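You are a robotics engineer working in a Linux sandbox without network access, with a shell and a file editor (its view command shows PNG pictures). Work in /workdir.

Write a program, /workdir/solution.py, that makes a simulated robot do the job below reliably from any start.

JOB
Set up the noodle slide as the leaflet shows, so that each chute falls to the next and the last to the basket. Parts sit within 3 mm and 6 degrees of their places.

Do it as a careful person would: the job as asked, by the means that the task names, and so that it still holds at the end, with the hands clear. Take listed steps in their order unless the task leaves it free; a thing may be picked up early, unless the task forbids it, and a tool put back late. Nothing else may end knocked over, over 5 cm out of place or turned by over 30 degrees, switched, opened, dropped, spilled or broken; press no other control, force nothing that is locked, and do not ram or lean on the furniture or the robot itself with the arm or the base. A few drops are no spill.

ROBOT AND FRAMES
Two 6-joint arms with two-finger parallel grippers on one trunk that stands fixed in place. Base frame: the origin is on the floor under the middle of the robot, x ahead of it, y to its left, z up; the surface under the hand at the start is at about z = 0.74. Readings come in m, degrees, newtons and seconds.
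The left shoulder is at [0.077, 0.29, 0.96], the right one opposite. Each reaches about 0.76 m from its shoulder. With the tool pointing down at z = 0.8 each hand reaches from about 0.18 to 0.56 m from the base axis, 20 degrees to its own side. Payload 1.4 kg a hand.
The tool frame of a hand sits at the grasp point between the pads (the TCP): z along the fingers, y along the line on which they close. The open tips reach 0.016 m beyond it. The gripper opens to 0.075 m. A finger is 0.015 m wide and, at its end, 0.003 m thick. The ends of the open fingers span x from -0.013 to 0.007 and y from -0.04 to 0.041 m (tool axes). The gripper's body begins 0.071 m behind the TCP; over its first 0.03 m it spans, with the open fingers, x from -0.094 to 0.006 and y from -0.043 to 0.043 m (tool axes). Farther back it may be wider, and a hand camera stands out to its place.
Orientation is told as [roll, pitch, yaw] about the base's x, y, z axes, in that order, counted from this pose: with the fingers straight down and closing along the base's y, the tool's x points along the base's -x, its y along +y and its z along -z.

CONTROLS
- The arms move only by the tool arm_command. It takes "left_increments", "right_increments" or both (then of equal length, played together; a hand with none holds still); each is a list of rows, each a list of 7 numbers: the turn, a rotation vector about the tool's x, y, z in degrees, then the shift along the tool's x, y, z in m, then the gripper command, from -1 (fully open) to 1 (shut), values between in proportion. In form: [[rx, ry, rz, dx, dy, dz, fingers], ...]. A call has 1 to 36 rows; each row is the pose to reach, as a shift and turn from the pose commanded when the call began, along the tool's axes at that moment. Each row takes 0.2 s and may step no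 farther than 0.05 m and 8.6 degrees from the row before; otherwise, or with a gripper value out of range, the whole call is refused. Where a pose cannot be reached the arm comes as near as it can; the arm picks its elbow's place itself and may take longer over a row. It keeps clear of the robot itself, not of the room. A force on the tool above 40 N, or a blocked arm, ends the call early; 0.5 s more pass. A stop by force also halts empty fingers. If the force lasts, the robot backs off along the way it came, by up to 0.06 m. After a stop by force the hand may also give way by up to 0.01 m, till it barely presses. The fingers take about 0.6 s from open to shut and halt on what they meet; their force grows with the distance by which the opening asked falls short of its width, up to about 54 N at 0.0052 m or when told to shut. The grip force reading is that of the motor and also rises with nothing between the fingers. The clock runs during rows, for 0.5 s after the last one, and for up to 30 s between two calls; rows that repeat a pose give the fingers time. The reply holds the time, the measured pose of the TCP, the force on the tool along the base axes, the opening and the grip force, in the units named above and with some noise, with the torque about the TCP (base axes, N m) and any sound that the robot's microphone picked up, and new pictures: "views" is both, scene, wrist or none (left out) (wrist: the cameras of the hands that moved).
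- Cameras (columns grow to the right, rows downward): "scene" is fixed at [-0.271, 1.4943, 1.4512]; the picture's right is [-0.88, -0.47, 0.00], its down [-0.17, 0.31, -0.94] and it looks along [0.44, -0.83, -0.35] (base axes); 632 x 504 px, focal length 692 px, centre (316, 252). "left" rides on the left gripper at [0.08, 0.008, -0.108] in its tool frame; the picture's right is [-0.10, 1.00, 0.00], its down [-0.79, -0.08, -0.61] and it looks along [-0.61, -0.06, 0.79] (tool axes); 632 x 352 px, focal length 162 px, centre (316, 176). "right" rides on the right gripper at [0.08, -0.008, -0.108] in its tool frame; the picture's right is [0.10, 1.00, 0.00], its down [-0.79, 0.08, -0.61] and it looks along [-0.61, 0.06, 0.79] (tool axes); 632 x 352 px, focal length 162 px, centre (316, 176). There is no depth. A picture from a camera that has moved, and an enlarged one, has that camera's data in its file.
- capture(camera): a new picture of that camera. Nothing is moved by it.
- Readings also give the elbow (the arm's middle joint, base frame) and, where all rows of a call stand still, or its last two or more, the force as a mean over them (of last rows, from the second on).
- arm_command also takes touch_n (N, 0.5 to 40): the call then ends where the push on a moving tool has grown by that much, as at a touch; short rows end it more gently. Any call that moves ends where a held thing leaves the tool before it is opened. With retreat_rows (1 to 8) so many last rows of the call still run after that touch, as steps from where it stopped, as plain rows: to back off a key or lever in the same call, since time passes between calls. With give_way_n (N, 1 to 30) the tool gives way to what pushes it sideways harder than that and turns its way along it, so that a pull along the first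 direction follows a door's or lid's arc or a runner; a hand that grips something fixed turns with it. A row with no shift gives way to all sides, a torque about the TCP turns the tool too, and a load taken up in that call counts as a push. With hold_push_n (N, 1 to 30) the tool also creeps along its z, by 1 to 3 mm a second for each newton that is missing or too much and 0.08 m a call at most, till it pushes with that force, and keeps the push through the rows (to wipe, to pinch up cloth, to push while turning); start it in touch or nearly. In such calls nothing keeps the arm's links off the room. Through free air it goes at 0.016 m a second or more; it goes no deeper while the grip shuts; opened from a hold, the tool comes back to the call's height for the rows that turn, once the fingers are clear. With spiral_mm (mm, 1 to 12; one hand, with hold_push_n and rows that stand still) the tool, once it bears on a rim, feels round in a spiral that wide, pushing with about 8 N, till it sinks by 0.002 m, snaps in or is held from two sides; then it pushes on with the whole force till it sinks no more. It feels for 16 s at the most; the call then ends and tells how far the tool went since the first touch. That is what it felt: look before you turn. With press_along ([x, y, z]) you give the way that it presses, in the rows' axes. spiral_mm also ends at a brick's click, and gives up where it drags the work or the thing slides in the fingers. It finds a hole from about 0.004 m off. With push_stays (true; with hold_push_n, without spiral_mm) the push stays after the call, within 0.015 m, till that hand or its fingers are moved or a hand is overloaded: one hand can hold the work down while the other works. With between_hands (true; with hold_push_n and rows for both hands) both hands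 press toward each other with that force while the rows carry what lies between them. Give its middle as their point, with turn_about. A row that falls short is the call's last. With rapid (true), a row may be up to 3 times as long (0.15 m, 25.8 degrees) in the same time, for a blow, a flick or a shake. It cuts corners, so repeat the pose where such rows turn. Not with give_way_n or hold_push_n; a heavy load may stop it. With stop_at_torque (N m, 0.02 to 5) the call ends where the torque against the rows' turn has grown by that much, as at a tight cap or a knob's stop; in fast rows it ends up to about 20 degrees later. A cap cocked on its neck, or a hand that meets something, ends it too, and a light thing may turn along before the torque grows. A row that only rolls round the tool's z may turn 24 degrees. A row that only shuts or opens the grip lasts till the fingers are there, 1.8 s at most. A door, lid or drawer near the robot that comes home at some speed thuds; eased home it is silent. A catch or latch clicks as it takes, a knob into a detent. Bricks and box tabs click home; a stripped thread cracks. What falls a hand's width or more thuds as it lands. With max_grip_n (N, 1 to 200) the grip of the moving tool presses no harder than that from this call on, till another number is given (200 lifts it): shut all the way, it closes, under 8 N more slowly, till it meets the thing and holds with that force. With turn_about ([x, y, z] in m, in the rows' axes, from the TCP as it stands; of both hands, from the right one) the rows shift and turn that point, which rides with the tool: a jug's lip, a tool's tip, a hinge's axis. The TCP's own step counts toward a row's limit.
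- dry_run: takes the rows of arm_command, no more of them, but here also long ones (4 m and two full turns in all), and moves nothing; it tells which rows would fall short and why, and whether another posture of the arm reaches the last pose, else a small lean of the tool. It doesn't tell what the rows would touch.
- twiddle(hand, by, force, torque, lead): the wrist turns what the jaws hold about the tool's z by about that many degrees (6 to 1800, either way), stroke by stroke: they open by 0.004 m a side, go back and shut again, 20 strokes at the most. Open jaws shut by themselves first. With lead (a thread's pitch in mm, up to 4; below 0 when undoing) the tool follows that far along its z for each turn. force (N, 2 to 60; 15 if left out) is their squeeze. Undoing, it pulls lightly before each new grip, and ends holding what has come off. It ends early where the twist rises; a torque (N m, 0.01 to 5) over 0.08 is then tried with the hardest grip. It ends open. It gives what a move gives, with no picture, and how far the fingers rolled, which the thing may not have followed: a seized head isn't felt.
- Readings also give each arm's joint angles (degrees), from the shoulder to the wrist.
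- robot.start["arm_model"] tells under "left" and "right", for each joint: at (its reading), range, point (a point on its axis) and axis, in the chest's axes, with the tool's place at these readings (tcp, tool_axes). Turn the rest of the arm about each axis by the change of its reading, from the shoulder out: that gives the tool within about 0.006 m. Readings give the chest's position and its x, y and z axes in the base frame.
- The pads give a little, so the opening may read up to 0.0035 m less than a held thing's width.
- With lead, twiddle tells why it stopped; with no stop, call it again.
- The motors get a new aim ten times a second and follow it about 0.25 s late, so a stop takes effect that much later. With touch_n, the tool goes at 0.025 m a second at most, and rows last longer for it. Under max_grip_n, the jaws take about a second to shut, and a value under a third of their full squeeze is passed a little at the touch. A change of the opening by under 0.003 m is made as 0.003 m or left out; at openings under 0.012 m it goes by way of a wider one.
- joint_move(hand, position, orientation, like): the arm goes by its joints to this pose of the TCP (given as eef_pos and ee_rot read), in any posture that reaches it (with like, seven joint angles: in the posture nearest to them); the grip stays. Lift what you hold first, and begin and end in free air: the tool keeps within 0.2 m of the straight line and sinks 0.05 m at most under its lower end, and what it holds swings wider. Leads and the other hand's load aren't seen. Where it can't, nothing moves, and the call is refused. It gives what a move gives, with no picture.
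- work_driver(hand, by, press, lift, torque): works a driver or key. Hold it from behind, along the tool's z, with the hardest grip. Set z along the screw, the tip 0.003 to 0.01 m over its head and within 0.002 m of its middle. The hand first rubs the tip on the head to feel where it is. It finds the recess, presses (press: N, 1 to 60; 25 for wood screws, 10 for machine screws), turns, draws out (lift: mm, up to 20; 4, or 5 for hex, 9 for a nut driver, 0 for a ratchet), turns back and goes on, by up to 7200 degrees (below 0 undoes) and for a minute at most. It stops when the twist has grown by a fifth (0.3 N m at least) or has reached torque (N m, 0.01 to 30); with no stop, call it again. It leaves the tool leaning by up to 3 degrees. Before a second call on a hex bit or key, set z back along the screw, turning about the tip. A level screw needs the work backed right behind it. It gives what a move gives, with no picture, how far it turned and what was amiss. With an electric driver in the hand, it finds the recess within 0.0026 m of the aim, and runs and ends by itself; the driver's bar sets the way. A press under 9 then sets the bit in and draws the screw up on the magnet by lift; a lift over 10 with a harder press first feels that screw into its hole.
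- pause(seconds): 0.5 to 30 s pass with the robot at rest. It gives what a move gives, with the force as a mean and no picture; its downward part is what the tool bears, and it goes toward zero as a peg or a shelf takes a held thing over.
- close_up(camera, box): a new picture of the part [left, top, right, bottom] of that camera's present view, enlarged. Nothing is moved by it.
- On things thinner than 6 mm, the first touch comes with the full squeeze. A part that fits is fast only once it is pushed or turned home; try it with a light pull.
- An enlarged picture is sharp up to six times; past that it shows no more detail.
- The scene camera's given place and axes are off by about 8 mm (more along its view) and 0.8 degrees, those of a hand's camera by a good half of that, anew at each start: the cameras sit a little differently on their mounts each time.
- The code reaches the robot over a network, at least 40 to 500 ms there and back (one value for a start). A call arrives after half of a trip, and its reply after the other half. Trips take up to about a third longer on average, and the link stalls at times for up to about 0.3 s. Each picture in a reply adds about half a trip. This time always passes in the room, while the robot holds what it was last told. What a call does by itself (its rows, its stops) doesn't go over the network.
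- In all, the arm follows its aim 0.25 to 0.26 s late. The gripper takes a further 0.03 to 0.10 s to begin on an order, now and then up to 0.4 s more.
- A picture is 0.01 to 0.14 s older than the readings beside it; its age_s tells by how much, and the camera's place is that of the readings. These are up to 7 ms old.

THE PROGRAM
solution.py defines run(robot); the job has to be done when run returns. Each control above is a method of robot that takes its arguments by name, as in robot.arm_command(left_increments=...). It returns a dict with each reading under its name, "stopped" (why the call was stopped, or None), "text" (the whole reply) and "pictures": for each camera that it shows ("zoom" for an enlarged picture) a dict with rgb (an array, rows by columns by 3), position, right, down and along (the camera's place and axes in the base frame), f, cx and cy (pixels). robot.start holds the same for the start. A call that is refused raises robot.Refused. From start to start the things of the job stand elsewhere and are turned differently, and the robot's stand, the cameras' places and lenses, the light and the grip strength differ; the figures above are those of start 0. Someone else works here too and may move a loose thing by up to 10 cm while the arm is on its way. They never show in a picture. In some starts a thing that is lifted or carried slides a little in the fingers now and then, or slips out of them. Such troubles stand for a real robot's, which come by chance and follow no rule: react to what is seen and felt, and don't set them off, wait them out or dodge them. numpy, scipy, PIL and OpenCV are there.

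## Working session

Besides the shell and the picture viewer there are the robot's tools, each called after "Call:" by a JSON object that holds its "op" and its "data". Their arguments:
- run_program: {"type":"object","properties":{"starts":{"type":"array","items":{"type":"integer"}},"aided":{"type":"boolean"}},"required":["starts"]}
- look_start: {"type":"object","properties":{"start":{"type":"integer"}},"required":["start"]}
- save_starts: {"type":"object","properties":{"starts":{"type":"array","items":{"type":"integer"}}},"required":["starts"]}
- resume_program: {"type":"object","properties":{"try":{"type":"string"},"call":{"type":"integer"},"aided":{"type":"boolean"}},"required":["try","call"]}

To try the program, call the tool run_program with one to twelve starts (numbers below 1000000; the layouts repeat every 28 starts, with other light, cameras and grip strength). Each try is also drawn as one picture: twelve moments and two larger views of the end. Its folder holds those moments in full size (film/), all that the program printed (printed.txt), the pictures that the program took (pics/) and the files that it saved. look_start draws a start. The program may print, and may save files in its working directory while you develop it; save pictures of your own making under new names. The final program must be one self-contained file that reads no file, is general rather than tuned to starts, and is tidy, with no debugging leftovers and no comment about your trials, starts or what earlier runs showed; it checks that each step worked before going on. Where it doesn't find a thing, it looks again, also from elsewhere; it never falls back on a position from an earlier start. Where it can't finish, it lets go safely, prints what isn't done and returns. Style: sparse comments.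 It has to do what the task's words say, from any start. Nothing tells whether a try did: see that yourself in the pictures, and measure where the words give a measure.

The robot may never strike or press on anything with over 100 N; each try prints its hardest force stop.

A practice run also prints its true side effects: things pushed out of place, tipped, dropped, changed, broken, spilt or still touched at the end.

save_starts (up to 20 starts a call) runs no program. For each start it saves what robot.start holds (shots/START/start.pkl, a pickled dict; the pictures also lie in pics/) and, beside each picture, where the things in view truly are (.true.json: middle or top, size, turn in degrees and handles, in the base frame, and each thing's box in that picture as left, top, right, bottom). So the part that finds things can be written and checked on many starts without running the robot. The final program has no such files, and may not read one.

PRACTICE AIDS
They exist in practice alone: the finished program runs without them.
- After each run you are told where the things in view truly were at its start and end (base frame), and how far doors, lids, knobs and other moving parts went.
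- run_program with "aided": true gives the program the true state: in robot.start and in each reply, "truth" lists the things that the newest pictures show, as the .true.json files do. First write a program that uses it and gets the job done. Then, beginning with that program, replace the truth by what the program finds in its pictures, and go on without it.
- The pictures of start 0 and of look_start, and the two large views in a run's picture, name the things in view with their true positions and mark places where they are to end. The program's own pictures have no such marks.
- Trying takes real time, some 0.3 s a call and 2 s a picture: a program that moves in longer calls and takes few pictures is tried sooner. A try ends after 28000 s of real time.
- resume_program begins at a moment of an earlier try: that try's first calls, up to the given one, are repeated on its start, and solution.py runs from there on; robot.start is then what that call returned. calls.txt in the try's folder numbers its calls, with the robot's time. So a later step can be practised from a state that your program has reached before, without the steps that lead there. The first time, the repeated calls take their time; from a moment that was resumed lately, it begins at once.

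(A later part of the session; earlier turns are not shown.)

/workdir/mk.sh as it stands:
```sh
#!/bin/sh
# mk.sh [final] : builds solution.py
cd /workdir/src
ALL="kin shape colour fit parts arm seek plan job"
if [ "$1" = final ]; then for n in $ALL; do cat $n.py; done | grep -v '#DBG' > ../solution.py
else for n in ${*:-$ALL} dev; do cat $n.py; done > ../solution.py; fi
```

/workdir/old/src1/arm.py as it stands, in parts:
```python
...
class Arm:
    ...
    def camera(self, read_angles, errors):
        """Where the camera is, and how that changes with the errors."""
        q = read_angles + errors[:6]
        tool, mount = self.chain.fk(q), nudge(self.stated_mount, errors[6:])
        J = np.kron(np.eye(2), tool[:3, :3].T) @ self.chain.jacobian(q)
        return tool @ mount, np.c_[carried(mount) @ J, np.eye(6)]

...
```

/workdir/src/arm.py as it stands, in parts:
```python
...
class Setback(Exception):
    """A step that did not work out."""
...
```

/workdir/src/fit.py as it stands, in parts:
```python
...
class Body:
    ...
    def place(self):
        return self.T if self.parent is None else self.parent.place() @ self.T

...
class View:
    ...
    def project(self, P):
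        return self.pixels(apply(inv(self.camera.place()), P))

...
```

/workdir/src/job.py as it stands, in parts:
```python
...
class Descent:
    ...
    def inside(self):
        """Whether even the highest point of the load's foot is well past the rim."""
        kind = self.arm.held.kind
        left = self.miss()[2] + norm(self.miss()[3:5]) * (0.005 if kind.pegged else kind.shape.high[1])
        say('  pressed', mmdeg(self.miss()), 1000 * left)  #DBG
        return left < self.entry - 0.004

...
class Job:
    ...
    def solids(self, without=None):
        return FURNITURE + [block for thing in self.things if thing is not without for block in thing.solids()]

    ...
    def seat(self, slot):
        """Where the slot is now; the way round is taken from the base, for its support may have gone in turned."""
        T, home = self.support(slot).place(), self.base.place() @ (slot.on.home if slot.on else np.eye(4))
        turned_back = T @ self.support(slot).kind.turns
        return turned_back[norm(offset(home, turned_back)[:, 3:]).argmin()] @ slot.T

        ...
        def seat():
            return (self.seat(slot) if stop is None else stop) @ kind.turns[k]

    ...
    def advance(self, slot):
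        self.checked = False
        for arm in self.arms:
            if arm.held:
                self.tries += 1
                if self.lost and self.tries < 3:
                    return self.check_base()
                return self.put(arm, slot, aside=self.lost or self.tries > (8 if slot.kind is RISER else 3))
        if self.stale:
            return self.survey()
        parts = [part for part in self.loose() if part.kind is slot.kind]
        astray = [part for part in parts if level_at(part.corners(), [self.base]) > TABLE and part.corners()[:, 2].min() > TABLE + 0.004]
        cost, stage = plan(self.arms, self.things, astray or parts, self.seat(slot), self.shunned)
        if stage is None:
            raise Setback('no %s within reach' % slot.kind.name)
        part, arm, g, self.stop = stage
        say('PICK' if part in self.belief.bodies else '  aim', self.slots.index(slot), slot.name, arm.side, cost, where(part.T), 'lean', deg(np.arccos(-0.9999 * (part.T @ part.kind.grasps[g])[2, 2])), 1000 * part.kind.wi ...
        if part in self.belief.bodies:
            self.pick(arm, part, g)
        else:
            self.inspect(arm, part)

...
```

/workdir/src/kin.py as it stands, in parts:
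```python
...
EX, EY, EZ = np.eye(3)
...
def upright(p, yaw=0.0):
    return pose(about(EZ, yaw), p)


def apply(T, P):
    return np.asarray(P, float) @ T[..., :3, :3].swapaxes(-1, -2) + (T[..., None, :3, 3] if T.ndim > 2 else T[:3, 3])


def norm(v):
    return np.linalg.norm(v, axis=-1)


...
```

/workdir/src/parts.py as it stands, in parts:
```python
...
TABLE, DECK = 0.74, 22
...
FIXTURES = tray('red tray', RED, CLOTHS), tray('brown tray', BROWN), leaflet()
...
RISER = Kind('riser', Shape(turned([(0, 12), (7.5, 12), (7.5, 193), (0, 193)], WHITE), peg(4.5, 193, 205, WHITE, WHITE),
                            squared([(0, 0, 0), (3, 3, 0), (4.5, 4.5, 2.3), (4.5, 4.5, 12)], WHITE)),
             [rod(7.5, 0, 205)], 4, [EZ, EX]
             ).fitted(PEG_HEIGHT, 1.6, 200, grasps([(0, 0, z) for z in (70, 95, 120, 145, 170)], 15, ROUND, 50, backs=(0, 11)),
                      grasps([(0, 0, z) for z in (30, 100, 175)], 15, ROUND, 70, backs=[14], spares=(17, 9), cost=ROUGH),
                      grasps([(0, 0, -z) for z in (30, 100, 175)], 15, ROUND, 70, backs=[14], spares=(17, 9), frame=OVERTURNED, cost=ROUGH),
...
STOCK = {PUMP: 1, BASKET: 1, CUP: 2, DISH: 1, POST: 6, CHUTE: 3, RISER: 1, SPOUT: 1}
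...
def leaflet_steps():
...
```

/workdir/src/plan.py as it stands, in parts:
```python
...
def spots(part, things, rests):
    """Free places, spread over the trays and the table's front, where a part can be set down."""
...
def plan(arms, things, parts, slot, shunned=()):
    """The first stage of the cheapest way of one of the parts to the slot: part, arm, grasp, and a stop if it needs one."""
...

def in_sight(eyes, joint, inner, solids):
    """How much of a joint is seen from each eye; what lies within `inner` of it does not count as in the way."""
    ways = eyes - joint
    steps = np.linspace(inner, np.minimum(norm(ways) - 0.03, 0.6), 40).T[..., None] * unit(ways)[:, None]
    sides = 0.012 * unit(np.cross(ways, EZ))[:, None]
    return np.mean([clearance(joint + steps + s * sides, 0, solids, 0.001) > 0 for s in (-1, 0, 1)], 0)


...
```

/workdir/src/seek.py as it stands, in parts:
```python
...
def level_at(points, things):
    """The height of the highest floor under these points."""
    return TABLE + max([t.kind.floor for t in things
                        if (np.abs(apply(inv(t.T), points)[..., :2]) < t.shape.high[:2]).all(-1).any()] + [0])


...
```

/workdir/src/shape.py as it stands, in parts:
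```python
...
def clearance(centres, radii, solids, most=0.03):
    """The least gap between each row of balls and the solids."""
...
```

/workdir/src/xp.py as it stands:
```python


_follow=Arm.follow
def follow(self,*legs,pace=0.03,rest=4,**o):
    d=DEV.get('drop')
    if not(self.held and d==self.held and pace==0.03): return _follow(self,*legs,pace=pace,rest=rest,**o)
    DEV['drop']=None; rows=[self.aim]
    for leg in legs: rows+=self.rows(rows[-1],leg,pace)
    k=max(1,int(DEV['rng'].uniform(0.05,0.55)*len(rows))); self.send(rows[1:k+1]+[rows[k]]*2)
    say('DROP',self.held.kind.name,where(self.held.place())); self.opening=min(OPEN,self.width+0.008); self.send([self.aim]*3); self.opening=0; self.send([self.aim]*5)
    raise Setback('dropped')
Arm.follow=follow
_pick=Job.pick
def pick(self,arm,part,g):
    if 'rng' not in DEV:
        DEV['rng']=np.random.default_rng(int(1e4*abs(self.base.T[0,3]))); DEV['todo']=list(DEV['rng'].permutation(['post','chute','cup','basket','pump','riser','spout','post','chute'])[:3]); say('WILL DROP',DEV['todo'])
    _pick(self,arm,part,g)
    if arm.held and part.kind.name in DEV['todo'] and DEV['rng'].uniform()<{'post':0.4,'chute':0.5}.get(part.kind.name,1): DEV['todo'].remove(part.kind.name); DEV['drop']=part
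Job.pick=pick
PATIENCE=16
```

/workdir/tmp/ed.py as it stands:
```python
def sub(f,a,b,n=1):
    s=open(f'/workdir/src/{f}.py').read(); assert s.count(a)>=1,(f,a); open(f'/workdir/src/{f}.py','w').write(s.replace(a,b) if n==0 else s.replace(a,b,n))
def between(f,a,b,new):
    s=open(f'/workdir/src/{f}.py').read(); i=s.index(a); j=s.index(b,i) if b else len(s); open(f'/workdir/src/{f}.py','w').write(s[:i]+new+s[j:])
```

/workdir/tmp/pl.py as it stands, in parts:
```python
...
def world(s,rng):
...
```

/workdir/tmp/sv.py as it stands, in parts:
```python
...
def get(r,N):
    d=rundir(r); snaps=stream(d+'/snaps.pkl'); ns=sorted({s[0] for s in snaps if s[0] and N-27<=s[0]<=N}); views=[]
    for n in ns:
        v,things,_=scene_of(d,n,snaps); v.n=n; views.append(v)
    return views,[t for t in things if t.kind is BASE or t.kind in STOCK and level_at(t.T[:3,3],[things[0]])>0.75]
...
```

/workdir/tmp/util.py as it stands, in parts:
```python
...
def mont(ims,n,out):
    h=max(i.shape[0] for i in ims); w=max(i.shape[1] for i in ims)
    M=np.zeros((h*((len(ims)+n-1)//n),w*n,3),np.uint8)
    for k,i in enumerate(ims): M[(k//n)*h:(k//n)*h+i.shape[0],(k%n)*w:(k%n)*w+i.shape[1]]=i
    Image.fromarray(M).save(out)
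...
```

```bash
cd /workdir/tmp && cat > pm.py <<'E'
# pm.py kinds n seed : a part moved by up to 10 cm, close to a neighbour: can it be planned?
from pl import *
rng=np.random.default_rng(int(sys.argv[3]))
for name in sys.argv[1].split(','):
    kind={k.name:k for k in STOCK}[name]; out=[]; ok=0; draws=0; t0=time.time()
    for trial in range(int(sys.argv[2])):
        s=int(rng.integers(14)); things,base,arms=world(s,rng); slots=leaflet_steps()
        n=[i for i,sl in enumerate(slots) if sl.kind is kind][-1]; rng.shuffle(things)
        for sl in slots[:n]:
            ps=[p for p in things if p.kind is sl.kind and not getattr(p,'done',0)]
            if ps: ps[0].T=base.T@sl.home; ps[0].done=1
        ps=[p for p in things if p.kind is kind and not getattr(p,'done',0)]
        if not ps: continue
        part=ps[0]; sol=[b for t in things if t is not part for b in t.solids()]; p0=part.T[:3,3].copy()
        tall=[b for t in things if t is not part and t.kind not in FIXTURES[:2] for b in t.solids()]
        for _ in range(500):
            a=rng.uniform(0,7); p=p0+rng.uniform(0.03,0.1)*np.array([np.cos(a),np.sin(a),0]); p[2]=level_at(p,things)
            part.T=upright(p,rng.uniform(0,7)); sk=apply(part.T,kind.skin)[None]
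            if clearance(sk+0.003*EZ,0,sol)[0]>0.002 and p[2]<TABLE+0.01:
                draws+=1
                if clearance(sk,0,tall)[0]<0.025: break
        else: continue
        txt='%d(%.0f,%.0f)'%(s,*(1000*p[:2]))
        cost,step=plan(arms,things,[part],base.T@slots[n].home)
        if step is None:
            txt+='FAIL'
            if 'make_room' in G:
                st=make_room(arms,things,[part],base.T@slots[n].home); txt+=':'+(st[0].kind.name if st else 'NONE')
            out.append(txt)
        else: ok+=1
    print(name,'ok',ok,'fail',len(out),'of draws',draws,*out,'%.0fs'%(time.time()-t0),flush=True)
E
(timeout 560 python3 pm.py cup,pump,spout,dish 30 1 > o1.txt 2>&1 &) ; timeout 560 python3 pm.py post,chute,basket 30 1 > o2.txt 2>&1; sleep 5; cat o1.txt o2.txt | cut -c1-400
```

```text
cup ok 29 fail 1 of draws 93 13(565,-440)FAIL 27s
pump ok 29 fail 1 of draws 34 1(664,-80)FAIL 49s
spout ok 25 fail 0 of draws 3258 83s
dish ok 30 fail 0 of draws 242 4s
post ok 24 fail 1 of draws 2096 7(526,-495)FAIL 53s
chute ok 29 fail 0 of draws 892 144s
basket ok 30 fail 0 of draws 109 92s
```

```bash
cd /workdir/tmp && cat > e1.py <<'E'
from ed import *
sub('plan','''def in_sight(''','''def make_room(arms, things, parts, slot):
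    """The first stage of setting aside a loose thing that keeps the hands from the parts."""
    def away(T):
        return min(norm((T - part.T)[:2, 3]) for part in parts)

    others = [t for t in things if t.kind in STOCK and t.parent is None and t not in parts and away(t.T) < 0.15]
    for other in sorted(others, key=lambda t: away(t.T)):
        if plan(arms, [t for t in things if t is not other], parts, slot)[1]:
            stops = [T for T in spots(other, things, other.kind.rests[other.kind is RISER:][:1]) if away(T) > 0.15]
            for stop in sorted(stops, key=away)[:5]:
                stage = plan(arms, things, [other], stop)[1]
                if stage:
                    return *stage[:3], stop if stage[3] is None else stage[3]


def in_sight(''')
sub('job','''        if stage is None:
            raise Setback('no %s within reach' ''' [:-1],'''        stage = stage or make_room(self.arms, self.things, parts, self.seat(slot))
        if stage is None:
            raise Setback('no %s within reach\'''')
E
python3 e1.py; grep -n "within reach" -B3 ../src/job.py; (timeout 570 python3 pm.py cup,pump 70 2 > o1.txt 2>&1 &) ; timeout 570 python3 pm.py post,riser,spout 45 2 > o2.txt 2>&1; sleep 5; cat o1.txt o2.txt | cut -c1-400
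```

```text
582-        cost, stage = plan(self.arms, self.things, astray or parts, self.seat(slot), self.shunned)
583-        stage = stage or make_room(self.arms, self.things, parts, self.seat(slot))
584-        if stage is None:
585:            raise Setback('no %s within reach' % slot.kind.name)
cup ok 70 fail 0 of draws 188 22s
pump ok 69 fail 1 of draws 91 1(654,-27)FAIL:NONE 72s
post ok 41 fail 1 of draws 1862 1(601,-293)FAIL:riser 106s
riser ok 41 fail 0 of draws 2326 15s
spout ok 32 fail 1 of draws 5640 11(696,-237)FAIL:NONE 207s
```

```bash
cd /workdir && ./mk.sh && cat src/xp.py >> solution.py && python3 -c "import solution"
```

```text
(no output)
```

Call:
{"op": "run_program", "data": {"starts": [86,90,91,92,94,96,84,87], "aided": true}}

```text
start 86: the program ran to its end; ended at 2977 s after 1196 calls; force stops 0; side effects: slide chute on the floor; picture: runs/033_start86/film.png
truly, at the start (base frame, m): noodle slide base middle [0.494, 0.001, 0.757], turned -172.0 degrees; post piece middle [0.439, -0.23, 0.776], turned -90.0 degrees; bamboo chute middle [0.443, 0.256, 0.77], turned -90.0 degrees; post piece middle [0.508, -0.405, 0.776], turned -175.0 degrees; post piece middle [0.439, -0.29, 0.776], turned -90.0 degrees; bamboo chute middle [0.517, 0.256, 0.77], turned -90.0 degrees; post piece middle [0.614, -0.353, 0.776], turned -91.0 degrees; post piece middle [0.439, -0.35, 0.776], turned -90.0 degrees; post piece middle [0.503, -0.35, 0.776], turned -90.0 degrees; bamboo chute middle [0.591, 0.256, 0.77], turned -90.0 degrees; dipping cup middle [0.445, -0.42, 0.77], turned -90.0 degrees; dipping cup middle [0.507, -0.482, 0.77], turned -90.0 degrees; noodle basket middle [0.532, 0.423, 0.764], turned -90.0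 degrees; spring onion dish middle [0.447, 0.423, 0.757], turned -90.0 degrees; water pump middle [0.554, -0.243, 0.77], turned 93.0 degrees; riser pipe middle [0.592, -0.425, 0.848], turned -90.0 degrees
truly, at the end (base frame, m): noodle slide base middle [0.494, 0.001, 0.757], turned -172.0 degrees; post piece middle [0.506, -0.083, 0.793], turned 8.0 degrees; bamboo chute middle [0.098, -0.374, 0.018], turned -71.0 degrees; post piece middle [0.592, -0.01, 0.843], turned -173.0 degrees; post piece middle [0.592, -0.01, 0.793], turned -83.0 degrees; bamboo chute middle [0.52, 0.075, 0.837], turned -172.0 degrees; post piece middle [0.507, -0.082, 0.893], turned -82.0 degrees; post piece middle [0.519, 0.075, 0.793], turned -82.0 degrees; post piece middle [0.507, -0.082, 0.843], turned -82.0 degrees; bamboo chute middle [0.592, -0.01, 0.887], turned 97.0 degrees; dipping cup middle [0.385, -0.023, 0.779], turned -129.0 degrees; dipping cup middle [0.455, -0.012, 0.779], turned -67.0 degrees; noodle basket middle [0.396, 0.057, 0.765], turned -172.0 degrees; spring onion dish middle [0.523, -0.003, 0.766], turned -122.0 degrees; water pump middle [0.388, -0.099, 0.771], turned -172.0 degrees; riser pipe middle [0.592, -0.425, 0.848], turned -90.0 degrees
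Not in place: highest chute, riser, spout

start 90: the program ran to its end; ended at 3670 s after 1299 calls; force stops 0; side effects: none; picture: runs/033_start90/film.png
truly, at the start (base frame, m): noodle slide base middle [0.491, -0.07, 0.757], turned -91.0 degrees; post piece middle [0.389, -0.28, 0.776], turned -90.0 degrees; bamboo chute middle [0.39, 0.203, 0.77], turned -88.0 degrees; post piece middle [0.466, -0.34, 0.776], turned 26.0 degrees; post piece middle [0.389, -0.34, 0.776], turned -90.0 degrees; bamboo chute middle [0.464, 0.205, 0.77], turned -88.0 degrees; post piece middle [0.455, -0.448, 0.776], turned -77.0 degrees; post piece middle [0.389, -0.4, 0.776], turned -90.0 degrees; post piece middle [0.537, -0.399, 0.776], turned 115.0 degrees; bamboo chute middle [0.649, 0.291, 0.766], turned -159.0 degrees; dipping cup middle [0.395, -0.47, 0.77], turned -90.0 degrees; dipping cup middle [0.457, -0.532, 0.77], turned -90.0 degrees; noodle basket middle [0.474, 0.373, 0.764], turned -88.0 degrees; spring onion dish middle [0.389, 0.37, 0.757], turned -88.0 degrees; water pump middle [0.548, -0.331, 0.77], turned -155.0 degrees; riser pipe middle [0.542, -0.475, 0.848], turned -90.0 degrees
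truly, at the end (base frame, m): noodle slide base middle [0.492, -0.07, 0.757], turned -91.0 degrees; post piece middle [0.577, -0.072, 0.793], turned -91.0 degrees; bamboo chute middle [0.423, -0.034, 0.837], turned -90.0 degrees; post piece middle [0.423, -0.034, 0.793], turned 0.0 degrees; post piece middle [0.578, -0.071, 0.893], turned -91.0 degrees; bamboo chute middle [0.578, -0.072, 0.937], turned 90.0 degrees; post piece middle [0.519, 0.024, 0.793], turned -91.0 degrees; post piece middle [0.577, -0.072, 0.843], turned -91.0 degrees; post piece middle [0.519, 0.025, 0.843], turned -90.0 degrees; bamboo chute middle [0.52, 0.024, 0.887], turned 180.0 degrees; dipping cup middle [0.5, -0.113, 0.779], turned -60.0 degrees; dipping cup middle [0.498, -0.183, 0.779], turned 85.0 degrees; noodle basket middle [0.422, -0.16, 0.765], turned 89.0 degrees; spring onion dish middle [0.501, -0.044, 0.766], turned -152.0 degrees; water pump middle [0.576, -0.192, 0.771], turned -91.0 degrees; riser pipe middle [0.666, -0.39, 0.754], turned -107.0 degrees
Not in place: riser, spout

start 91: the program ran to its end; ended at 3146 s after 1406 calls; force stops 0; side effects: none; picture: runs/033_start91/film.png
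truly, at the start (base frame, m): noodle slide base middle [0.433, -0.078, 0.757], turned 176.0 degrees; post piece middle [0.384, -0.272, 0.776], turned -92.0 degrees; bamboo chute middle [0.393, 0.206, 0.77], turned -90.0 degrees; post piece middle [0.382, -0.332, 0.776], turned -92.0 degrees; bamboo chute middle [0.467, 0.206, 0.77], turned -90.0 degrees; post piece middle [0.446, -0.334, 0.776], turned -92.0 degrees; post piece middle [0.38, -0.392, 0.776], turned -92.0 degrees; post piece middle [0.476, -0.454, 0.776], turned 16.0 degrees; bamboo chute middle [0.65, 0.289, 0.765], turned 72.0 degrees; dipping cup middle [0.384, -0.462, 0.77], turned -92.0 degrees; dipping cup middle [0.475, -0.522, 0.77], turned -20.0 degrees; noodle basket middle [0.482, 0.373, 0.764], turned -90.0 degrees; spring onion dish middle [0.397, 0.373, 0.757], turned -90.0 degrees; water pump middle [0.528, -0.286, 0.77], turned -92.0 degrees; riser pipe middle [0.531, -0.472, 0.848], turned -92.0 degrees; water spout middle [0.516, -0.367, 0.759], turned -139.0 degrees
truly, at the end (base frame, m): noodle slide base middle [0.434, -0.078, 0.757], turned 176.0 degrees; post piece middle [0.474, -0.011, 0.793], turned -94.0 degrees; bamboo chute middle [0.475, -0.011, 0.837], turned 176.0 degrees; post piece middle [0.427, -0.163, 0.843], turned 86.0 degrees; post piece middle [0.527, -0.11, 0.843], turned -95.0 degrees; bamboo chute middle [0.427, -0.163, 0.937], turned -4.0 degrees; post piece middle [0.427, -0.163, 0.793], turned -94.0 degrees; post piece middle [0.526, -0.111, 0.793], turned -95.0 degrees; post piece middle [0.427, -0.163, 0.893], turned 87.0 degrees; bamboo chute middle [0.527, -0.111, 0.887], turned 84.0 degrees; dipping cup middle [0.392, -0.082, 0.779], turned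 -69.0 degrees; dipping cup middle [0.322, -0.078, 0.779], turned 110.0 degrees; noodle basket middle [0.349, -0.002, 0.765], turned 176.0 degrees; spring onion dish middle [0.461, -0.088, 0.766], turned -138.0 degrees; water pump middle [0.307, -0.154, 0.771], turned 176.0 degrees; riser pipe middle [0.265, -0.406, 0.753], turned -122.0 degrees
Not in place: riser, spout

start 92: the program ran to its end; ended at 3051 s after 1300 calls; force stops 0; side effects: none; picture: runs/033_start92/film.png
truly, at the start (base frame, m): noodle slide base middle [0.51, 0.074, 0.757], turned -91.0 degrees; post piece middle [0.439, -0.13, 0.776], turned -90.0 degrees; bamboo chute middle [0.446, 0.356, 0.77], turned -93.0 degrees; post piece middle [0.503, -0.13, 0.776], turned -90.0 degrees; post piece middle [0.439, -0.19, 0.776], turned -90.0 degrees; bamboo chute middle [0.52, 0.352, 0.77], turned -93.0 degrees; post piece middle [0.503, -0.19, 0.776], turned -90.0 degrees; post piece middle [0.439, -0.25, 0.776], turned -90.0 degrees; post piece middle [0.496, -0.237, 0.776], turned -46.0 degrees; bamboo chute middle [0.619, 0.439, 0.77], turned -82.0 degrees; dipping cup middle [0.445, -0.32, 0.77], turned -90.0 degrees; dipping cup middle [0.515, -0.335, 0.77], turned 92.0 degrees; noodle basket middle [0.545, 0.518, 0.764], turned -93.0 degrees; spring onion dish middle [0.46, 0.523, 0.757], turned -93.0 degrees; water pump middle [0.563, -0.135, 0.77], turned 147.0 degrees; riser pipe middle [0.592, -0.325, 0.848], turned -90.0 degrees
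truly, at the end (base frame, m): noodle slide base middle [0.51, 0.074, 0.757], turned -91.0 degrees; post piece middle [0.441, 0.111, 0.793], turned -1.0 degrees; bamboo chute middle [0.539, 0.169, 0.887], turned 178.0 degrees; post piece middle [0.538, 0.168, 0.793], turned -92.0 degrees; post piece middle [0.595, 0.072, 0.793], turned -92.0 degrees; bamboo chute middle [0.441, 0.112, 0.837], turned -91.0 degrees; post piece middle [0.595, 0.072, 0.893], turned -92.0 degrees; post piece middle [0.538, 0.168, 0.843], turned -92.0 degrees; post piece middle [0.595, 0.072, 0.843], turned -2.0 degrees; bamboo chute middle [0.595, 0.071, 0.937], turned 88.0 degrees; dipping cup middle [0.516, -0.039, 0.779], turned -35.0 degrees; dipping cup middle [0.517, 0.031, 0.779], turned 103.0 degrees; noodle basket middle [0.439, -0.015, 0.765], turned 88.0 degrees; spring onion dish middle [0.519, 0.102, 0.766], turned -155.0 degrees; water pump middle [0.593, -0.048, 0.771], turned 88.0 degrees; riser pipe middle [0.593, -0.048, 0.886], turned -3.0 degrees
Not in place: spout

start 94: the program ran to its end; ended at 2682 s after 1098 calls; force stops 0; side effects: none; picture: runs/033_start94/film.png
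truly, at the start (base frame, m): noodle slide base middle [0.528, 0.023, 0.757], turned -90.0 degrees; post piece middle [0.439, -0.18, 0.776], turned -90.0 degrees; bamboo chute middle [0.43, 0.303, 0.77], turned -94.0 degrees; post piece middle [0.52, -0.227, 0.776], turned -145.0 degrees; post piece middle [0.439, -0.24, 0.776], turned -90.0 degrees; bamboo chute middle [0.504, 0.299, 0.77], turned -94.0 degrees; post piece middle [0.648, -0.193, 0.771], turned 11.0 degrees; post piece middle [0.439, -0.3, 0.776], turned -90.0 degrees; post piece middle [0.544, -0.282, 0.776], turned -157.0 degrees; bamboo chute middle [0.655, 0.344, 0.766], turned -143.0 degrees; dipping cup middle [0.445, -0.37, 0.77], turned -90.0 degrees; dipping cup middle [0.507, -0.432, 0.77], turned -90.0 degrees; noodle basket middle [0.529, 0.465, 0.764], turned -94.0 degrees; spring onion dish middle [0.444, 0.47, 0.757], turned -94.0 degrees; water pump middle [0.583, -0.19, 0.77], turned -90.0 degrees; riser pipe middle [0.592, -0.375, 0.848], turned -90.0 degrees
truly, at the end (base frame, m): noodle slide base middle [0.528, 0.023, 0.757], turned -90.0 degrees; post piece middle [0.553, 0.118, 0.793], turned -90.0 degrees; bamboo chute middle [0.554, 0.118, 0.887], turned -179.0 degrees; post piece middle [0.613, 0.023, 0.793], turned -91.0 degrees; post piece middle [0.458, 0.058, 0.793], turned -90.0 degrees; bamboo chute middle [0.614, 0.022, 0.937], turned 88.0 degrees; post piece middle [0.614, 0.023, 0.893], turned -2.0 degrees; post piece middle [0.614, 0.023, 0.843], turned -2.0 degrees; post piece middle [0.553, 0.118, 0.843], turned -179.0 degrees; bamboo chute middle [0.458, 0.058, 0.837], turned -90.0 degrees; dipping cup middle [0.536, -0.018, 0.779], turned -50.0 degrees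; dipping cup middle [0.536, -0.088, 0.779], turned -27.0 degrees; noodle basket middle [0.459, -0.069, 0.765], turned 90.0 degrees; spring onion dish middle [0.536, 0.05, 0.766], turned -148.0 degrees; water pump middle [0.613, -0.097, 0.771], turned -89.0 degrees; riser pipe middle [0.613, -0.096, 0.886], turned 1.0 degrees

start 96: the program ran to its end; ended at 3843 s after 1860 calls; force stops 0; side effects: slide pipe is still touched; picture: runs/033_start96/film.png
truly, at the start (base frame, m): noodle slide base middle [0.524, -0.023, 0.757], turned -90.0 degrees; post piece middle [0.44, -0.228, 0.776], turned -90.0 degrees; bamboo chute middle [0.443, 0.256, 0.77], turned -90.0 degrees; post piece middle [0.614, -0.33, 0.776], turned -10.0 degrees; post piece middle [0.44, -0.288, 0.776], turned -90.0 degrees; bamboo chute middle [0.517, 0.256, 0.77], turned -90.0 degrees; post piece middle [0.53, -0.275, 0.776], turned -170.0 degrees; post piece middle [0.44, -0.348, 0.776], turned -90.0 degrees; post piece middle [0.549, -0.369, 0.776], turned 38.0 degrees; bamboo chute middle [0.591, 0.256, 0.77], turned -90.0 degrees; dipping cup middle [0.446, -0.418, 0.77], turned -90.0 degrees; dipping cup middle [0.507, -0.481, 0.77], turned -90.0 degrees; noodle basket middle [0.532, 0.423, 0.764], turned -90.0 degrees; spring onion dish middle [0.447, 0.423, 0.757], turned -90.0 degrees; water pump middle [0.607, -0.239, 0.77], turned -180.0 degrees; riser pipe middle [0.593, -0.424, 0.848], turned -90.0 degrees
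truly, at the end (base frame, m): noodle slide base middle [0.525, -0.023, 0.757], turned -89.0 degrees; post piece middle [0.61, -0.022, 0.793], turned 1.0 degrees; bamboo chute middle [0.61, -0.022, 0.937], turned 91.0 degrees; post piece middle [0.61, -0.022, 0.893], turned 1.0 degrees; post piece middle [0.549, 0.072, 0.843], turned -90.0 degrees; bamboo chute middle [0.455, 0.011, 0.837], turned -89.0 degrees; post piece middle [0.61, -0.022, 0.843], turned -179.0 degrees; post piece middle [0.455, 0.011, 0.793], turned -89.0 degrees; post piece middle [0.549, 0.072, 0.793], turned 90.0 degrees; bamboo chute middle [0.55, 0.072, 0.887], turned -180.0 degrees; dipping cup middle [0.533, -0.066, 0.779], turned -73.0 degrees; dipping cup middle [0.534, -0.135, 0.779], turned -51.0 degrees; noodle basket middle [0.457, -0.115, 0.765], turned 91.0 degrees; spring onion dish middle [0.533, 0.003, 0.766], turned -147.0 degrees; water pump middle [0.612, -0.142, 0.771], turned 91.0 degrees; riser pipe middle [0.381, 0.061, 0.898], turned 166.0 degrees
Not in place: riser, spout

start 84: the program ran to its end; ended at 3009 s after 1279 calls; force stops 0; side effects: none; picture: runs/033_start84/film.png
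truly, at the start (base frame, m): noodle slide base middle [0.499, 0.03, 0.757], turned -91.0 degrees; post piece middle [0.439, -0.18, 0.776], turned -90.0 degrees; bamboo chute middle [0.459, 0.307, 0.77], turned -92.0 degrees; post piece middle [0.577, -0.424, 0.776], turned -47.0 degrees; post piece middle [0.439, -0.24, 0.776], turned -90.0 degrees; bamboo chute middle [0.532, 0.304, 0.77], turned -92.0 degrees; post piece middle [0.503, -0.171, 0.776], turned 114.0 degrees; post piece middle [0.439, -0.3, 0.776], turned -90.0 degrees; post piece middle [0.514, -0.267, 0.776], turned -131.0 degrees; bamboo chute middle [0.689, 0.356, 0.765], turned -10.0 degrees; dipping cup middle [0.445, -0.37, 0.77], turned -90.0 degrees; dipping cup middle [0.507, -0.432, 0.77], turned -90.0 degrees; noodle basket middle [0.555, 0.47, 0.764], turned -92.0 degrees; spring onion dish middle [0.47, 0.474, 0.757], turned -92.0 degrees; water pump middle [0.583, -0.19, 0.77], turned -90.0 degrees; riser pipe middle [0.592, -0.375, 0.848], turned -90.0 degrees
truly, at the end (base frame, m): noodle slide base middle [0.5, 0.03, 0.757], turned -91.0 degrees; post piece middle [0.431, 0.066, 0.793], turned -91.0 degrees; bamboo chute middle [0.431, 0.067, 0.837], turned -91.0 degrees; post piece middle [0.584, 0.028, 0.843], turned -1.0 degrees; post piece middle [0.585, 0.028, 0.793], turned -91.0 degrees; bamboo chute middle [0.527, 0.124, 0.887], turned 179.0 degrees; post piece middle [0.527, 0.124, 0.843], turned 89.0 degrees; post piece middle [0.527, 0.124, 0.793], turned -91.0 degrees; post piece middle [0.584, 0.028, 0.893], turned -91.0 degrees; bamboo chute middle [0.584, 0.028, 0.937], turned 89.0 degrees; dipping cup middle [0.504, -0.081, 0.779], turned -24.0 degrees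; dipping cup middle [0.506, -0.012, 0.779], turned -78.0 degrees; noodle basket middle [0.428, -0.059, 0.765], turned 89.0 degrees; spring onion dish middle [0.508, 0.057, 0.766], turned -154.0 degrees; water pump middle [0.581, -0.093, 0.771], turned -91.0 degrees; riser pipe middle [0.713, -0.314, 0.754], turned 96.0 degrees
Not in place: riser, spout

start 87: the program ran to its end; ended at 2621 s after 1099 calls; force stops 0; side effects: none; picture: runs/033_start87/film.png
truly, at the start (base frame, m): noodle slide base middle [0.515, -0.022, 0.757], turned -87.0 degrees; post piece middle [0.439, -0.23, 0.776], turned -90.0 degrees; bamboo chute middle [0.468, 0.251, 0.77], turned -89.0 degrees; post piece middle [0.494, -0.275, 0.776], turned -19.0 degrees; post piece middle [0.439, -0.29, 0.776], turned -90.0 degrees; bamboo chute middle [0.542, 0.253, 0.77], turned -89.0 degrees; post piece middle [0.523, -0.408, 0.776], turned -141.0 degrees; post piece middle [0.439, -0.35, 0.776], turned -90.0 degrees; post piece middle [0.515, -0.228, 0.776], turned 83.0 degrees; bamboo chute middle [0.616, 0.255, 0.77], turned -89.0 degrees; dipping cup middle [0.445, -0.42, 0.77], turned -90.0 degrees; dipping cup middle [0.522, -0.47, 0.77], turned -178.0 degrees; noodle basket middle [0.553, 0.421, 0.764], turned -89.0 degrees; spring onion dish middle [0.468, 0.419, 0.757], turned -89.0 degrees; water pump middle [0.583, -0.24, 0.77], turned -90.0 degrees; riser pipe middle [0.592, -0.425, 0.848], turned -90.0 degrees
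truly, at the end (base frame, m): noodle slide base middle [0.515, -0.022, 0.757], turned -87.0 degrees; post piece middle [0.6, -0.017, 0.843], turned -87.0 degrees; bamboo chute middle [0.304, 0.279, 0.758], turned -137.0 degrees; post piece middle [0.535, 0.074, 0.843], turned 2.0 degrees; post piece middle [0.6, -0.017, 0.793], turned -87.0 degrees; bamboo chute middle [0.444, 0.009, 0.837], turned -87.0 degrees; post piece middle [0.535, 0.074, 0.793], turned -178.0 degrees; post piece middle [0.444, 0.009, 0.793], turned -87.0 degrees; post piece middle [0.6, -0.017, 0.893], turned 3.0 degrees; bamboo chute middle [0.535, 0.074, 0.887], turned -178.0 degrees; dipping cup middle [0.525, -0.064, 0.779], turned -67.0 degrees; dipping cup middle [0.53, -0.132, 0.779], turned -16.0 degrees; noodle basket middle [0.451, -0.118, 0.765], turned 93.0 degrees; spring onion dish middle [0.521, 0.005, 0.766], turned -140.0 degrees; water pump middle [0.607, -0.136, 0.771], turned -86.0 degrees; riser pipe middle [0.592, -0.425, 0.848], turned -90.0 degrees
Not in place: highest chute, riser, spout
```

```bash
cd /workdir; for s in 84 86 87 90 91 92 94 96; do echo "== $s"; W=95 N=26 ./lg 033:$s 0 9999 'DROP|SETB|GONE|Error' | sed 's/SETBACK //; s/np.str_//g' | tr '\n' ';'; echo; done
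```

```text
== 84
59 WILL DROP [('riser'), ('spout'), ('cup')];179 the pump does not go in ;293 DROP cup (492 -296 866 y7 t0);295 dropped ;871 DROP riser (636 -286 836 y30 t2);873 dropped ;903 min() iterable argument is empty Traceback (most recent call last):;ValueError: min() iterable argument is empty;933 no riser within reach ;965 the riser is not where it was ;995 no riser within reach ;1025 no riser within reach ;1055 no riser within reach ;1085 min() iterable argument is empty Traceback (most recent call last):;ValueError: min() iterable argument is empty;1117 the riser is not where it was ;1147 no riser within reach ;1181 the riser is not seen clearly ;1213 the riser is not where it was ;1243 no riser within reach ;1273 min() iterable argument is empty Traceback (most recent call last):;ValueError: min() iterable argument is empty;
== 86
59 WILL DROP [('riser'), ('chute'), ('cup')];195 DROP cup (483 -184 862 y23 t1);197 dropped ;350 the dish is not seen clearly ;694 DROP chute (302 -75 914 y100 t11);696 dropped ;829 min() iterable argument is empty Traceback (most recent call last):;ValueError: min() iterable argument is empty;860 min() iterable argument is empty Traceback (most recent call last):;ValueError: min() iterable argument is empty;890 min() iterable argument is empty Traceback (most recent call last):;ValueError: min() iterable argument is empty;920 min() iterable argument is empty Traceback (most recent call last):;ValueError: min() iterable argument is empty;950 min() iterable argument is empty Traceback (most recent call last):;ValueError: min() iterable argument is empty;980 min() iterable argument is empty Traceback (most recent call last):;ValueError: min() iterable argument is empty;1010 min() iterable argument is empty Traceback (most recent call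 last):;ValueError: min() iterable argument is empty;1040 min() iterable argument is empty Traceback (most recent call last):;ValueError: min() iterable argument is empty;1070 min() iterable argument is empty Traceback (most recent call last):;ValueError: min() iterable argument is empty;1100 min() iterable argument is empty Traceback (most recent call last):;ValueError: min() iterable argument is empty;
== 87
59 WILL DROP [('post'), ('spout'), ('chute')];514 the chute is not where it was ;597 DROP post (519 -189 835 y-18 t8);599 dropped ;701 DROP chute (406 113 934 y-155 t10);703 dropped ;733 no chute within reach ;763 no chute within reach ;793 no chute within reach ;823 no chute within reach ;853 no chute within reach ;883 no chute within reach ;913 no chute within reach ;943 no chute within reach ;973 no chute within reach ;1003 no chute within reach ;1033 no chute within reach ;1063 no chute within reach ;
== 90
59 WILL DROP [('pump'), ('chute'), ('riser')];67 DROP pump (559 -261 825 y60 t3);69 dropped ;670 DROP chute (627 285 792 y-159 t4);672 dropped ;877 DROP riser (565 -368 825 y34 t3);879 dropped ;911 the riser is not where it was ;941 min() iterable argument is empty Traceback (most recent call last):;ValueError: min() iterable argument is empty;971 min() iterable argument is empty Traceback (most recent call last):;ValueError: min() iterable argument is empty;1005 the riser is not seen clearly ;1035 min() iterable argument is empty Traceback (most recent call last):;ValueError: min() iterable argument is empty;1069 the riser is not seen clearly ;1101 the riser is not where it was ;1131 min() iterable argument is empty Traceback (most recent call last):;ValueError: min() iterable argument is empty;1163 the riser is not where it was ;1197 the riser is not seen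 clearly ;1231 the riser is not seen clearly ;1263 the riser is not where it was ;
== 91
60 WILL DROP [('post'), ('chute'), ('riser')];190 the pump does not go in ;301 the pump does not go in ;718 DROP post (417 -300 874 y100 t1);720 dropped ;841 DROP chute (422 185 824 y-50 t3);843 dropped ;1051 DROP riser (436 -321 854 y46 t10);1053 dropped ;1088 the riser is not seen clearly ;1119 min() iterable argument is empty Traceback (most recent call last):;ValueError: min() iterable argument is empty;1150 min() iterable argument is empty Traceback (most recent call last):;ValueError: min() iterable argument is empty;1181 min() iterable argument is empty Traceback (most recent call last):;ValueError: min() iterable argument is empty;1214 the riser is not where it was ;1245 min() iterable argument is empty Traceback (most recent call last):;ValueError: min() iterable argument is empty;1276 min() iterable argument is empty Traceback (most recent call last):;ValueError: min() iterable argument is empty;1307 min() iterable argument is empty Traceback (most recent call last):;ValueError: min() iterable argument is empty;1338 min() iterable argument is empty Traceback (most recent call last):;ValueError: min() iterable argument is empty;1369 min() iterable argument is empty Traceback (most recent call last):;
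== 92
60 WILL DROP [('cup'), ('pump'), ('spout')];68 DROP pump (579 -109 807 y127 t5);70 dropped ;239 DROP cup (520 -193 863 y19 t3);241 dropped ;902 DROP spout (635 -157 965 y64 t1);904 dropped ;934 no spout within reach ;964 no spout within reach ;994 no spout within reach ;1024 no spout within reach ;1054 no spout within reach ;1084 no spout within reach ;1114 no spout within reach ;1144 no spout within reach ;1174 no spout within reach ;1204 no spout within reach ;1234 no spout within reach ;1264 no spout within reach ;
== 94
59 WILL DROP [('spout'), ('basket'), ('chute')];136 DROP basket (536 380 841 y60 t8);138 dropped ;684 DROP chute (386 165 890 y-163 t8);686 dropped ;946 DROP spout (665 -238 899 y101 t2);948 dropped ;1049 the spout is not seated ;
== 96
59 WILL DROP [('post'), ('spout'), ('pump')];67 DROP pump (583 -182 832 y3 t0);69 dropped ;347 DROP post (460 -252 875 y3 t1);349 dropped ;954 the riser does not go in ;1057 the riser does not go in ;1152 the riser does not go in ;1248 the riser does not go in ;1348 the riser does not go in ;1445 the riser does not go in ;1545 the riser does not go in ;1654 the riser does not go in ;1667 the riser is not where it was ;1699 the riser is not where it was ;1729 min() iterable argument is empty Traceback (most recent call last):;ValueError: min() iterable argument is empty;1761 the riser is not where it was ;1793 the riser is not where it was ;1849 the hand does not come to the place ;
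```

```bash
cd /workdir && N=24 W=150 ./lg 033:96 60 175 'PICK|aim|SETB|close|inspect|find pump|put|seated|DROP'; echo; for s in 84 90 91; do echo == $s; N=16 W=170 ./lg 033:$s 870 1300 'find riser|inspect|close|aim|tight|wide' | grep -A100 'find riser'; done; N=3 W=200 ./lg 033:87 703 800 'find chute';  N=3 W=200 ./lg 033:92 903 1000 'find spout'
```

```text
61 close 0.96 240 [0.3 -0.1 0.6 -0. -0.5 -0.2] (614 -227 746 y2 t1) ERR(-0 0 1 y0 t1/0)
66 put pump (310 20 740 y45 t0) 0.04
67 DROP pump (583 -182 832 y3 t0)
69 SETBACK dropped 
99 find pump 0.93(585 -226 745 y4 t1)* 0.55(369 -621 740 y94 t2)
99 aim 0 pump right 7.88 (585 -226 745 y4 t1) lean 15.75 50.0 (310 20 740 y45 t0)
101 inspect 0.98 156 [0.5 1.2 1.3 0.3 -0.5 0.9] (585 -225 746 y5 t1) ERR(-2 1 1 y-1 t1/90)
101 PICK 0 pump right 7.86 (585 -225 746 y5 t1) lean 16.35 50.0 (310 20 740 y45 t0)
103 close 0.92 239 [0.7 0.4 0.2 0. 0.2 -0.1] (586 -224 747 y5 t1) ERR(-1 1 2 y-1 t1/90)
108 put pump (310 20 740 y45 t0) 0.03
117 aim 0 pump right 0.25 (310 20 740 y45 t0) lean 30.01 40.0 False
119 inspect 0.78 160 [-1.1 -0.2 3.2 0.5 -0.3 -0.1] (309 19 743 y45 t1) ERR(-1 2 3 y-1 t1/90)
119 PICK 0 pump right 0.25 (309 19 743 y45 t1) lean 30.5 40.0 False
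121 close 0.88 211 [-0.3 0.6 0.2 1. 0. 0.2] (309 19 743 y45 t2) ERR(-1 2 3 y-1 t1/90)
126 put pump slot 0.1
159 seated? pump [0.8 1.1 0.3 0.8 -0.4 0.] 0.86 408 ERR(-1 -1 0 y-2 t1/90)
159 aim 1 basket left 0.52 (522 433 748 y91 t0) lean 37.6 56.0 False
163 inspect 1.0 231 [0.5 0.1 -1.9 -0.1 -0.2 -0.4] (522 433 746 y91 t0) ERR(1 1 1 y-1 t0/0)
164 PICK 1 basket left 0.52 (522 433 746 y91 t0) lean 37.81 56.0 False
166 close 0.94 217 [0.8 0.2 0.5 0.4 -0.5 0.2] (522 434 746 y91 t1) ERR(1 2 2 y-1 t1/0)
171 put basket slot 0.26

== 84
903 find riser 0.59(396 -438 745 y-90 t89) 0.55(399 -413 746 y-90 t91) 0.55(399 -394 746 y-90 t90)
933 find riser 0.63(395 -466 746 y-91 t91)* 0.62(395 -442 746 y-90 t90) 0.56(396 -415 744 y-91 t90)
963 find riser 0.63(412 242 752 y-93 t90)* 0.54(397 -418 748 y-119 t90) 0.46(399 -388 746 y-90 t90)
963 aim 14 riser left 13.86 (412 242 752 y-93 t90) lean 17.11 15.0 (308 -180 752 y180 t90)
965 tight 0.43 0.45
965 wide 0.43 0.46
965 inspect 0.43 223 [-4.7 4.4 1.7 -0.7 -0.5 14.3] (417 244 747 y-79 t90) ERR(-299 662 -8 y6 t90/94)
995 find riser 0.60(396 -377 746 y-90 t91)* 0.57(396 -394 747 y-90 t91) 0.57(395 -466 745 y-90 t90)
1025 find riser 0.72(420 231 745 y-120 t90)* 0.65(396 -439 750 y-90 t90) 0.62(396 -411 750 y-90 t90)
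1055 find riser 0.57(394 -408 746 y-90 t90)* 0.54(397 -371 747 y-90 t90) 0.52(400 -223 747 y89 t91)
1085 find riser 0.56(396 -403 745 y-90 t89) 0.50(399 -378 746 y-89 t88) 0.42(395 -441 745 y-90 t92)
1115 find riser 0.84(519 810 739 y8 t20)* 0.64(399 -407 744 y-75 t88) 0.59(397 -360 746 y-101 t89)
1115 aim 14 riser left 1.58 (519 810 739 y8 t20) lean 90.58 15.0 False
1117 tight 0.2 0.26
1117 wide 0.19 0.25
1117 inspect 0.19 159 [-6.8 -8. 1.1 -5.5 -5.7 -51.6] (513 801 736 y-45 t19) ERR(-245 1105 78 y40 t19/94)
== 90
909 find riser 0.69(454 738 754 y-52 t38)* 0.68(455 743 744 y15 t6) 0.40(555 -584 741 y-57 t85)
909 aim 14 riser left 15.94 (454 738 754 y-52 t38) lean 75.02 15.0 (290 -222 747 y-90 t90)
911 tight 0.0 0.05
911 wide 0.03 0.08
911 inspect 0.03 142 [28.8 22.3 3.1 2.9 -4.1 19.1] (486 725 765 y-35 t41) ERR(-215 1065 89 y-18 t41/94)
941 find riser 0.59(415 734 739 y-35 t9) 0.49(414 732 740 y26 t1) 0.49(433 758 740 y16 t0)
971 find riser 0.42(548 -180 770 y23 t23)
1001 find riser 0.62(430 -616 744 y5 t32)* 0.60(339 -495 746 y-90 t86) 0.49(340 -345 747 y90 t91)
1001 aim 14 riser right 0.6 (430 -616 744 y5 t32) lean 72.54 15.0 False
1003 tight 0.53 0.44
1003 wide 0.7 0.49
1003 inspect 0.7 90 [3.8 -15.9 -20. -3.9 -2.2 -36.2] (441 -637 734 y-32 t35) ERR(-262 -205 63 y-15 t36/94)
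1005 wide 0.33 0.3
1005 close 0.42 127 [-3.8 3.3 -5.9 -17.9 -2. -1.3] (445 -638 722 y-42 t44) ERR(-239 -182 41 y-25 t44/94)
1035 find riser 0.44(341 -270 745 y91 t91) 0.42(569 -205 758 y-7 t2) 0.42(340 -493 748 y-90 t90)
== 91
874 find riser 0.88(539 -458 746 y-0 t0)*
874 aim 11 middle chute left 8.74 (640 307 738 y73 t1) lean 20.97 41.0 (290 201 740 y90 t0)
876 inspect 0.89 367 [2.7 -1.9 -2.2 1.1 0.1 -0.5] (643 309 736 y73 t1) ERR(1 4 -3 y-0 t1/0)
878 close 0.96 274 [-2.8 4.1 -0.5 -0.1 -0.3 0.2] (639 307 735 y73 t0) ERR(-3 2 -4 y0 t0/0)
893 aim 11 middle chute right 0.5 (290 201 740 y90 t0) lean 26.73 41.0 False
896 inspect 0.86 309 [4. -6.3 1.1 -0.5 0.5 -0.3] (296 205 741 y90 t1) ERR(-3 3 1 y1 t1/0)
899 close 0.72 302 [0. 1.8 3.3 0.2 -0.3 -0.] (295 204 745 y90 t1) ERR(-4 2 5 y1 t1/0)
934 aim 12 post right 0.15 (484 -441 746 y17 t1) lean 37.14 26.0 False
937 inspect 0.96 113 [-3.4 -1. 0.4 -0.8 -0.5 -0.7] (481 -443 747 y17 t1) ERR(0 -1 2 y-0 t1/0)
940 close 0.85 159 [1.7 2. -1. 0.2 0.5 0.2] (482 -441 746 y16 t1) ERR(2 1 1 y-1 t1/0)
976 aim 13 highest chute left 16.69 (445 194 760 y-42 t81) lean 77.19 3.5 (371 180 745 y0 t0)
980 inspect 0.98 162 [-2.9 -0.6 -2.9 -0.4 0.6 0.7] (441 194 760 y-42 t81) ERR(-6 0 1 y1 t81/80)
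982 close 0.83 305 [-1.7 1.2 1.4 0.1 -0.5 -0.3] (441 196 759 y-42 t81) ERR(-6 3 0 y1 t81/80)
997 aim 13 highest chute right 1.13 (450 220 745 y45 t0) lean 47.51 40.0 False
1000 tight 0.81 0.69
1000 wide 0.79 0.7
733 find chute 0.93(286 282 785 y38 t175)* 0.48(197 -103 754 y-85 t79)
763 find chute 0.94(285 282 785 y32 t176)*
793 find chute 0.90(285 282 785 y44 t175)*
934 find spout 0.86(667 -78 767 y34 t179)* 0.73(668 -78 739 y95 t2) 0.62(639 -34 752 y-71 t91)
964 find spout 0.87(667 -78 767 y26 t179)* 0.72(669 -79 740 y95 t2) 0.66(638 -34 753 y-70 t91)
994 find spout 0.87(667 -78 767 y37 t179)* 0.86(667 -78 767 y35 t179) 0.73(668 -78 740 y95 t2)
```

```bash
cd /workdir/tmp && python3 show.py 033:96 101 119 158 159 >/dev/null 2>&1; cp a.png b.png; python3 - <<'E'
from sv import *
ims=[]
for r,N,p in (('033:84',903,(713,-314,754)),('033:90',909,(666,-390,754)),('033:91',1119,(265,-406,753))):
    views,things=get(r,N); p=np.array(p)/1000
    vs=[v for v in sorted(views,key=lambda v:norm(v.camera.place()[:3,3]-p)) if v.inside(v.project(p),10)][:2]
    for v in vs:
        im=v.rgb.copy(); cv2.circle(im,tuple(v.project(p).astype(int)),12,(255,0,255)); ims.append(im[:352,:632])
    print(r,len(vs),[v.camera.place()[:3,3].round(2) for v in vs])
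mont(ims,2,'a.png')
E
```

```text
033:84 2 [array([ 0.4 , -0.34,  1.09]), array([ 0.37, -0.17,  1.1 ])]
033:90 2 [array([ 0.42, -0.33,  1.09]), array([ 0.36, -0.52,  1.09])]
033:91 2 [array([ 0.21, -0.3 ,  1.1 ]), array([-0.44,  0.85,  2.05])]
```

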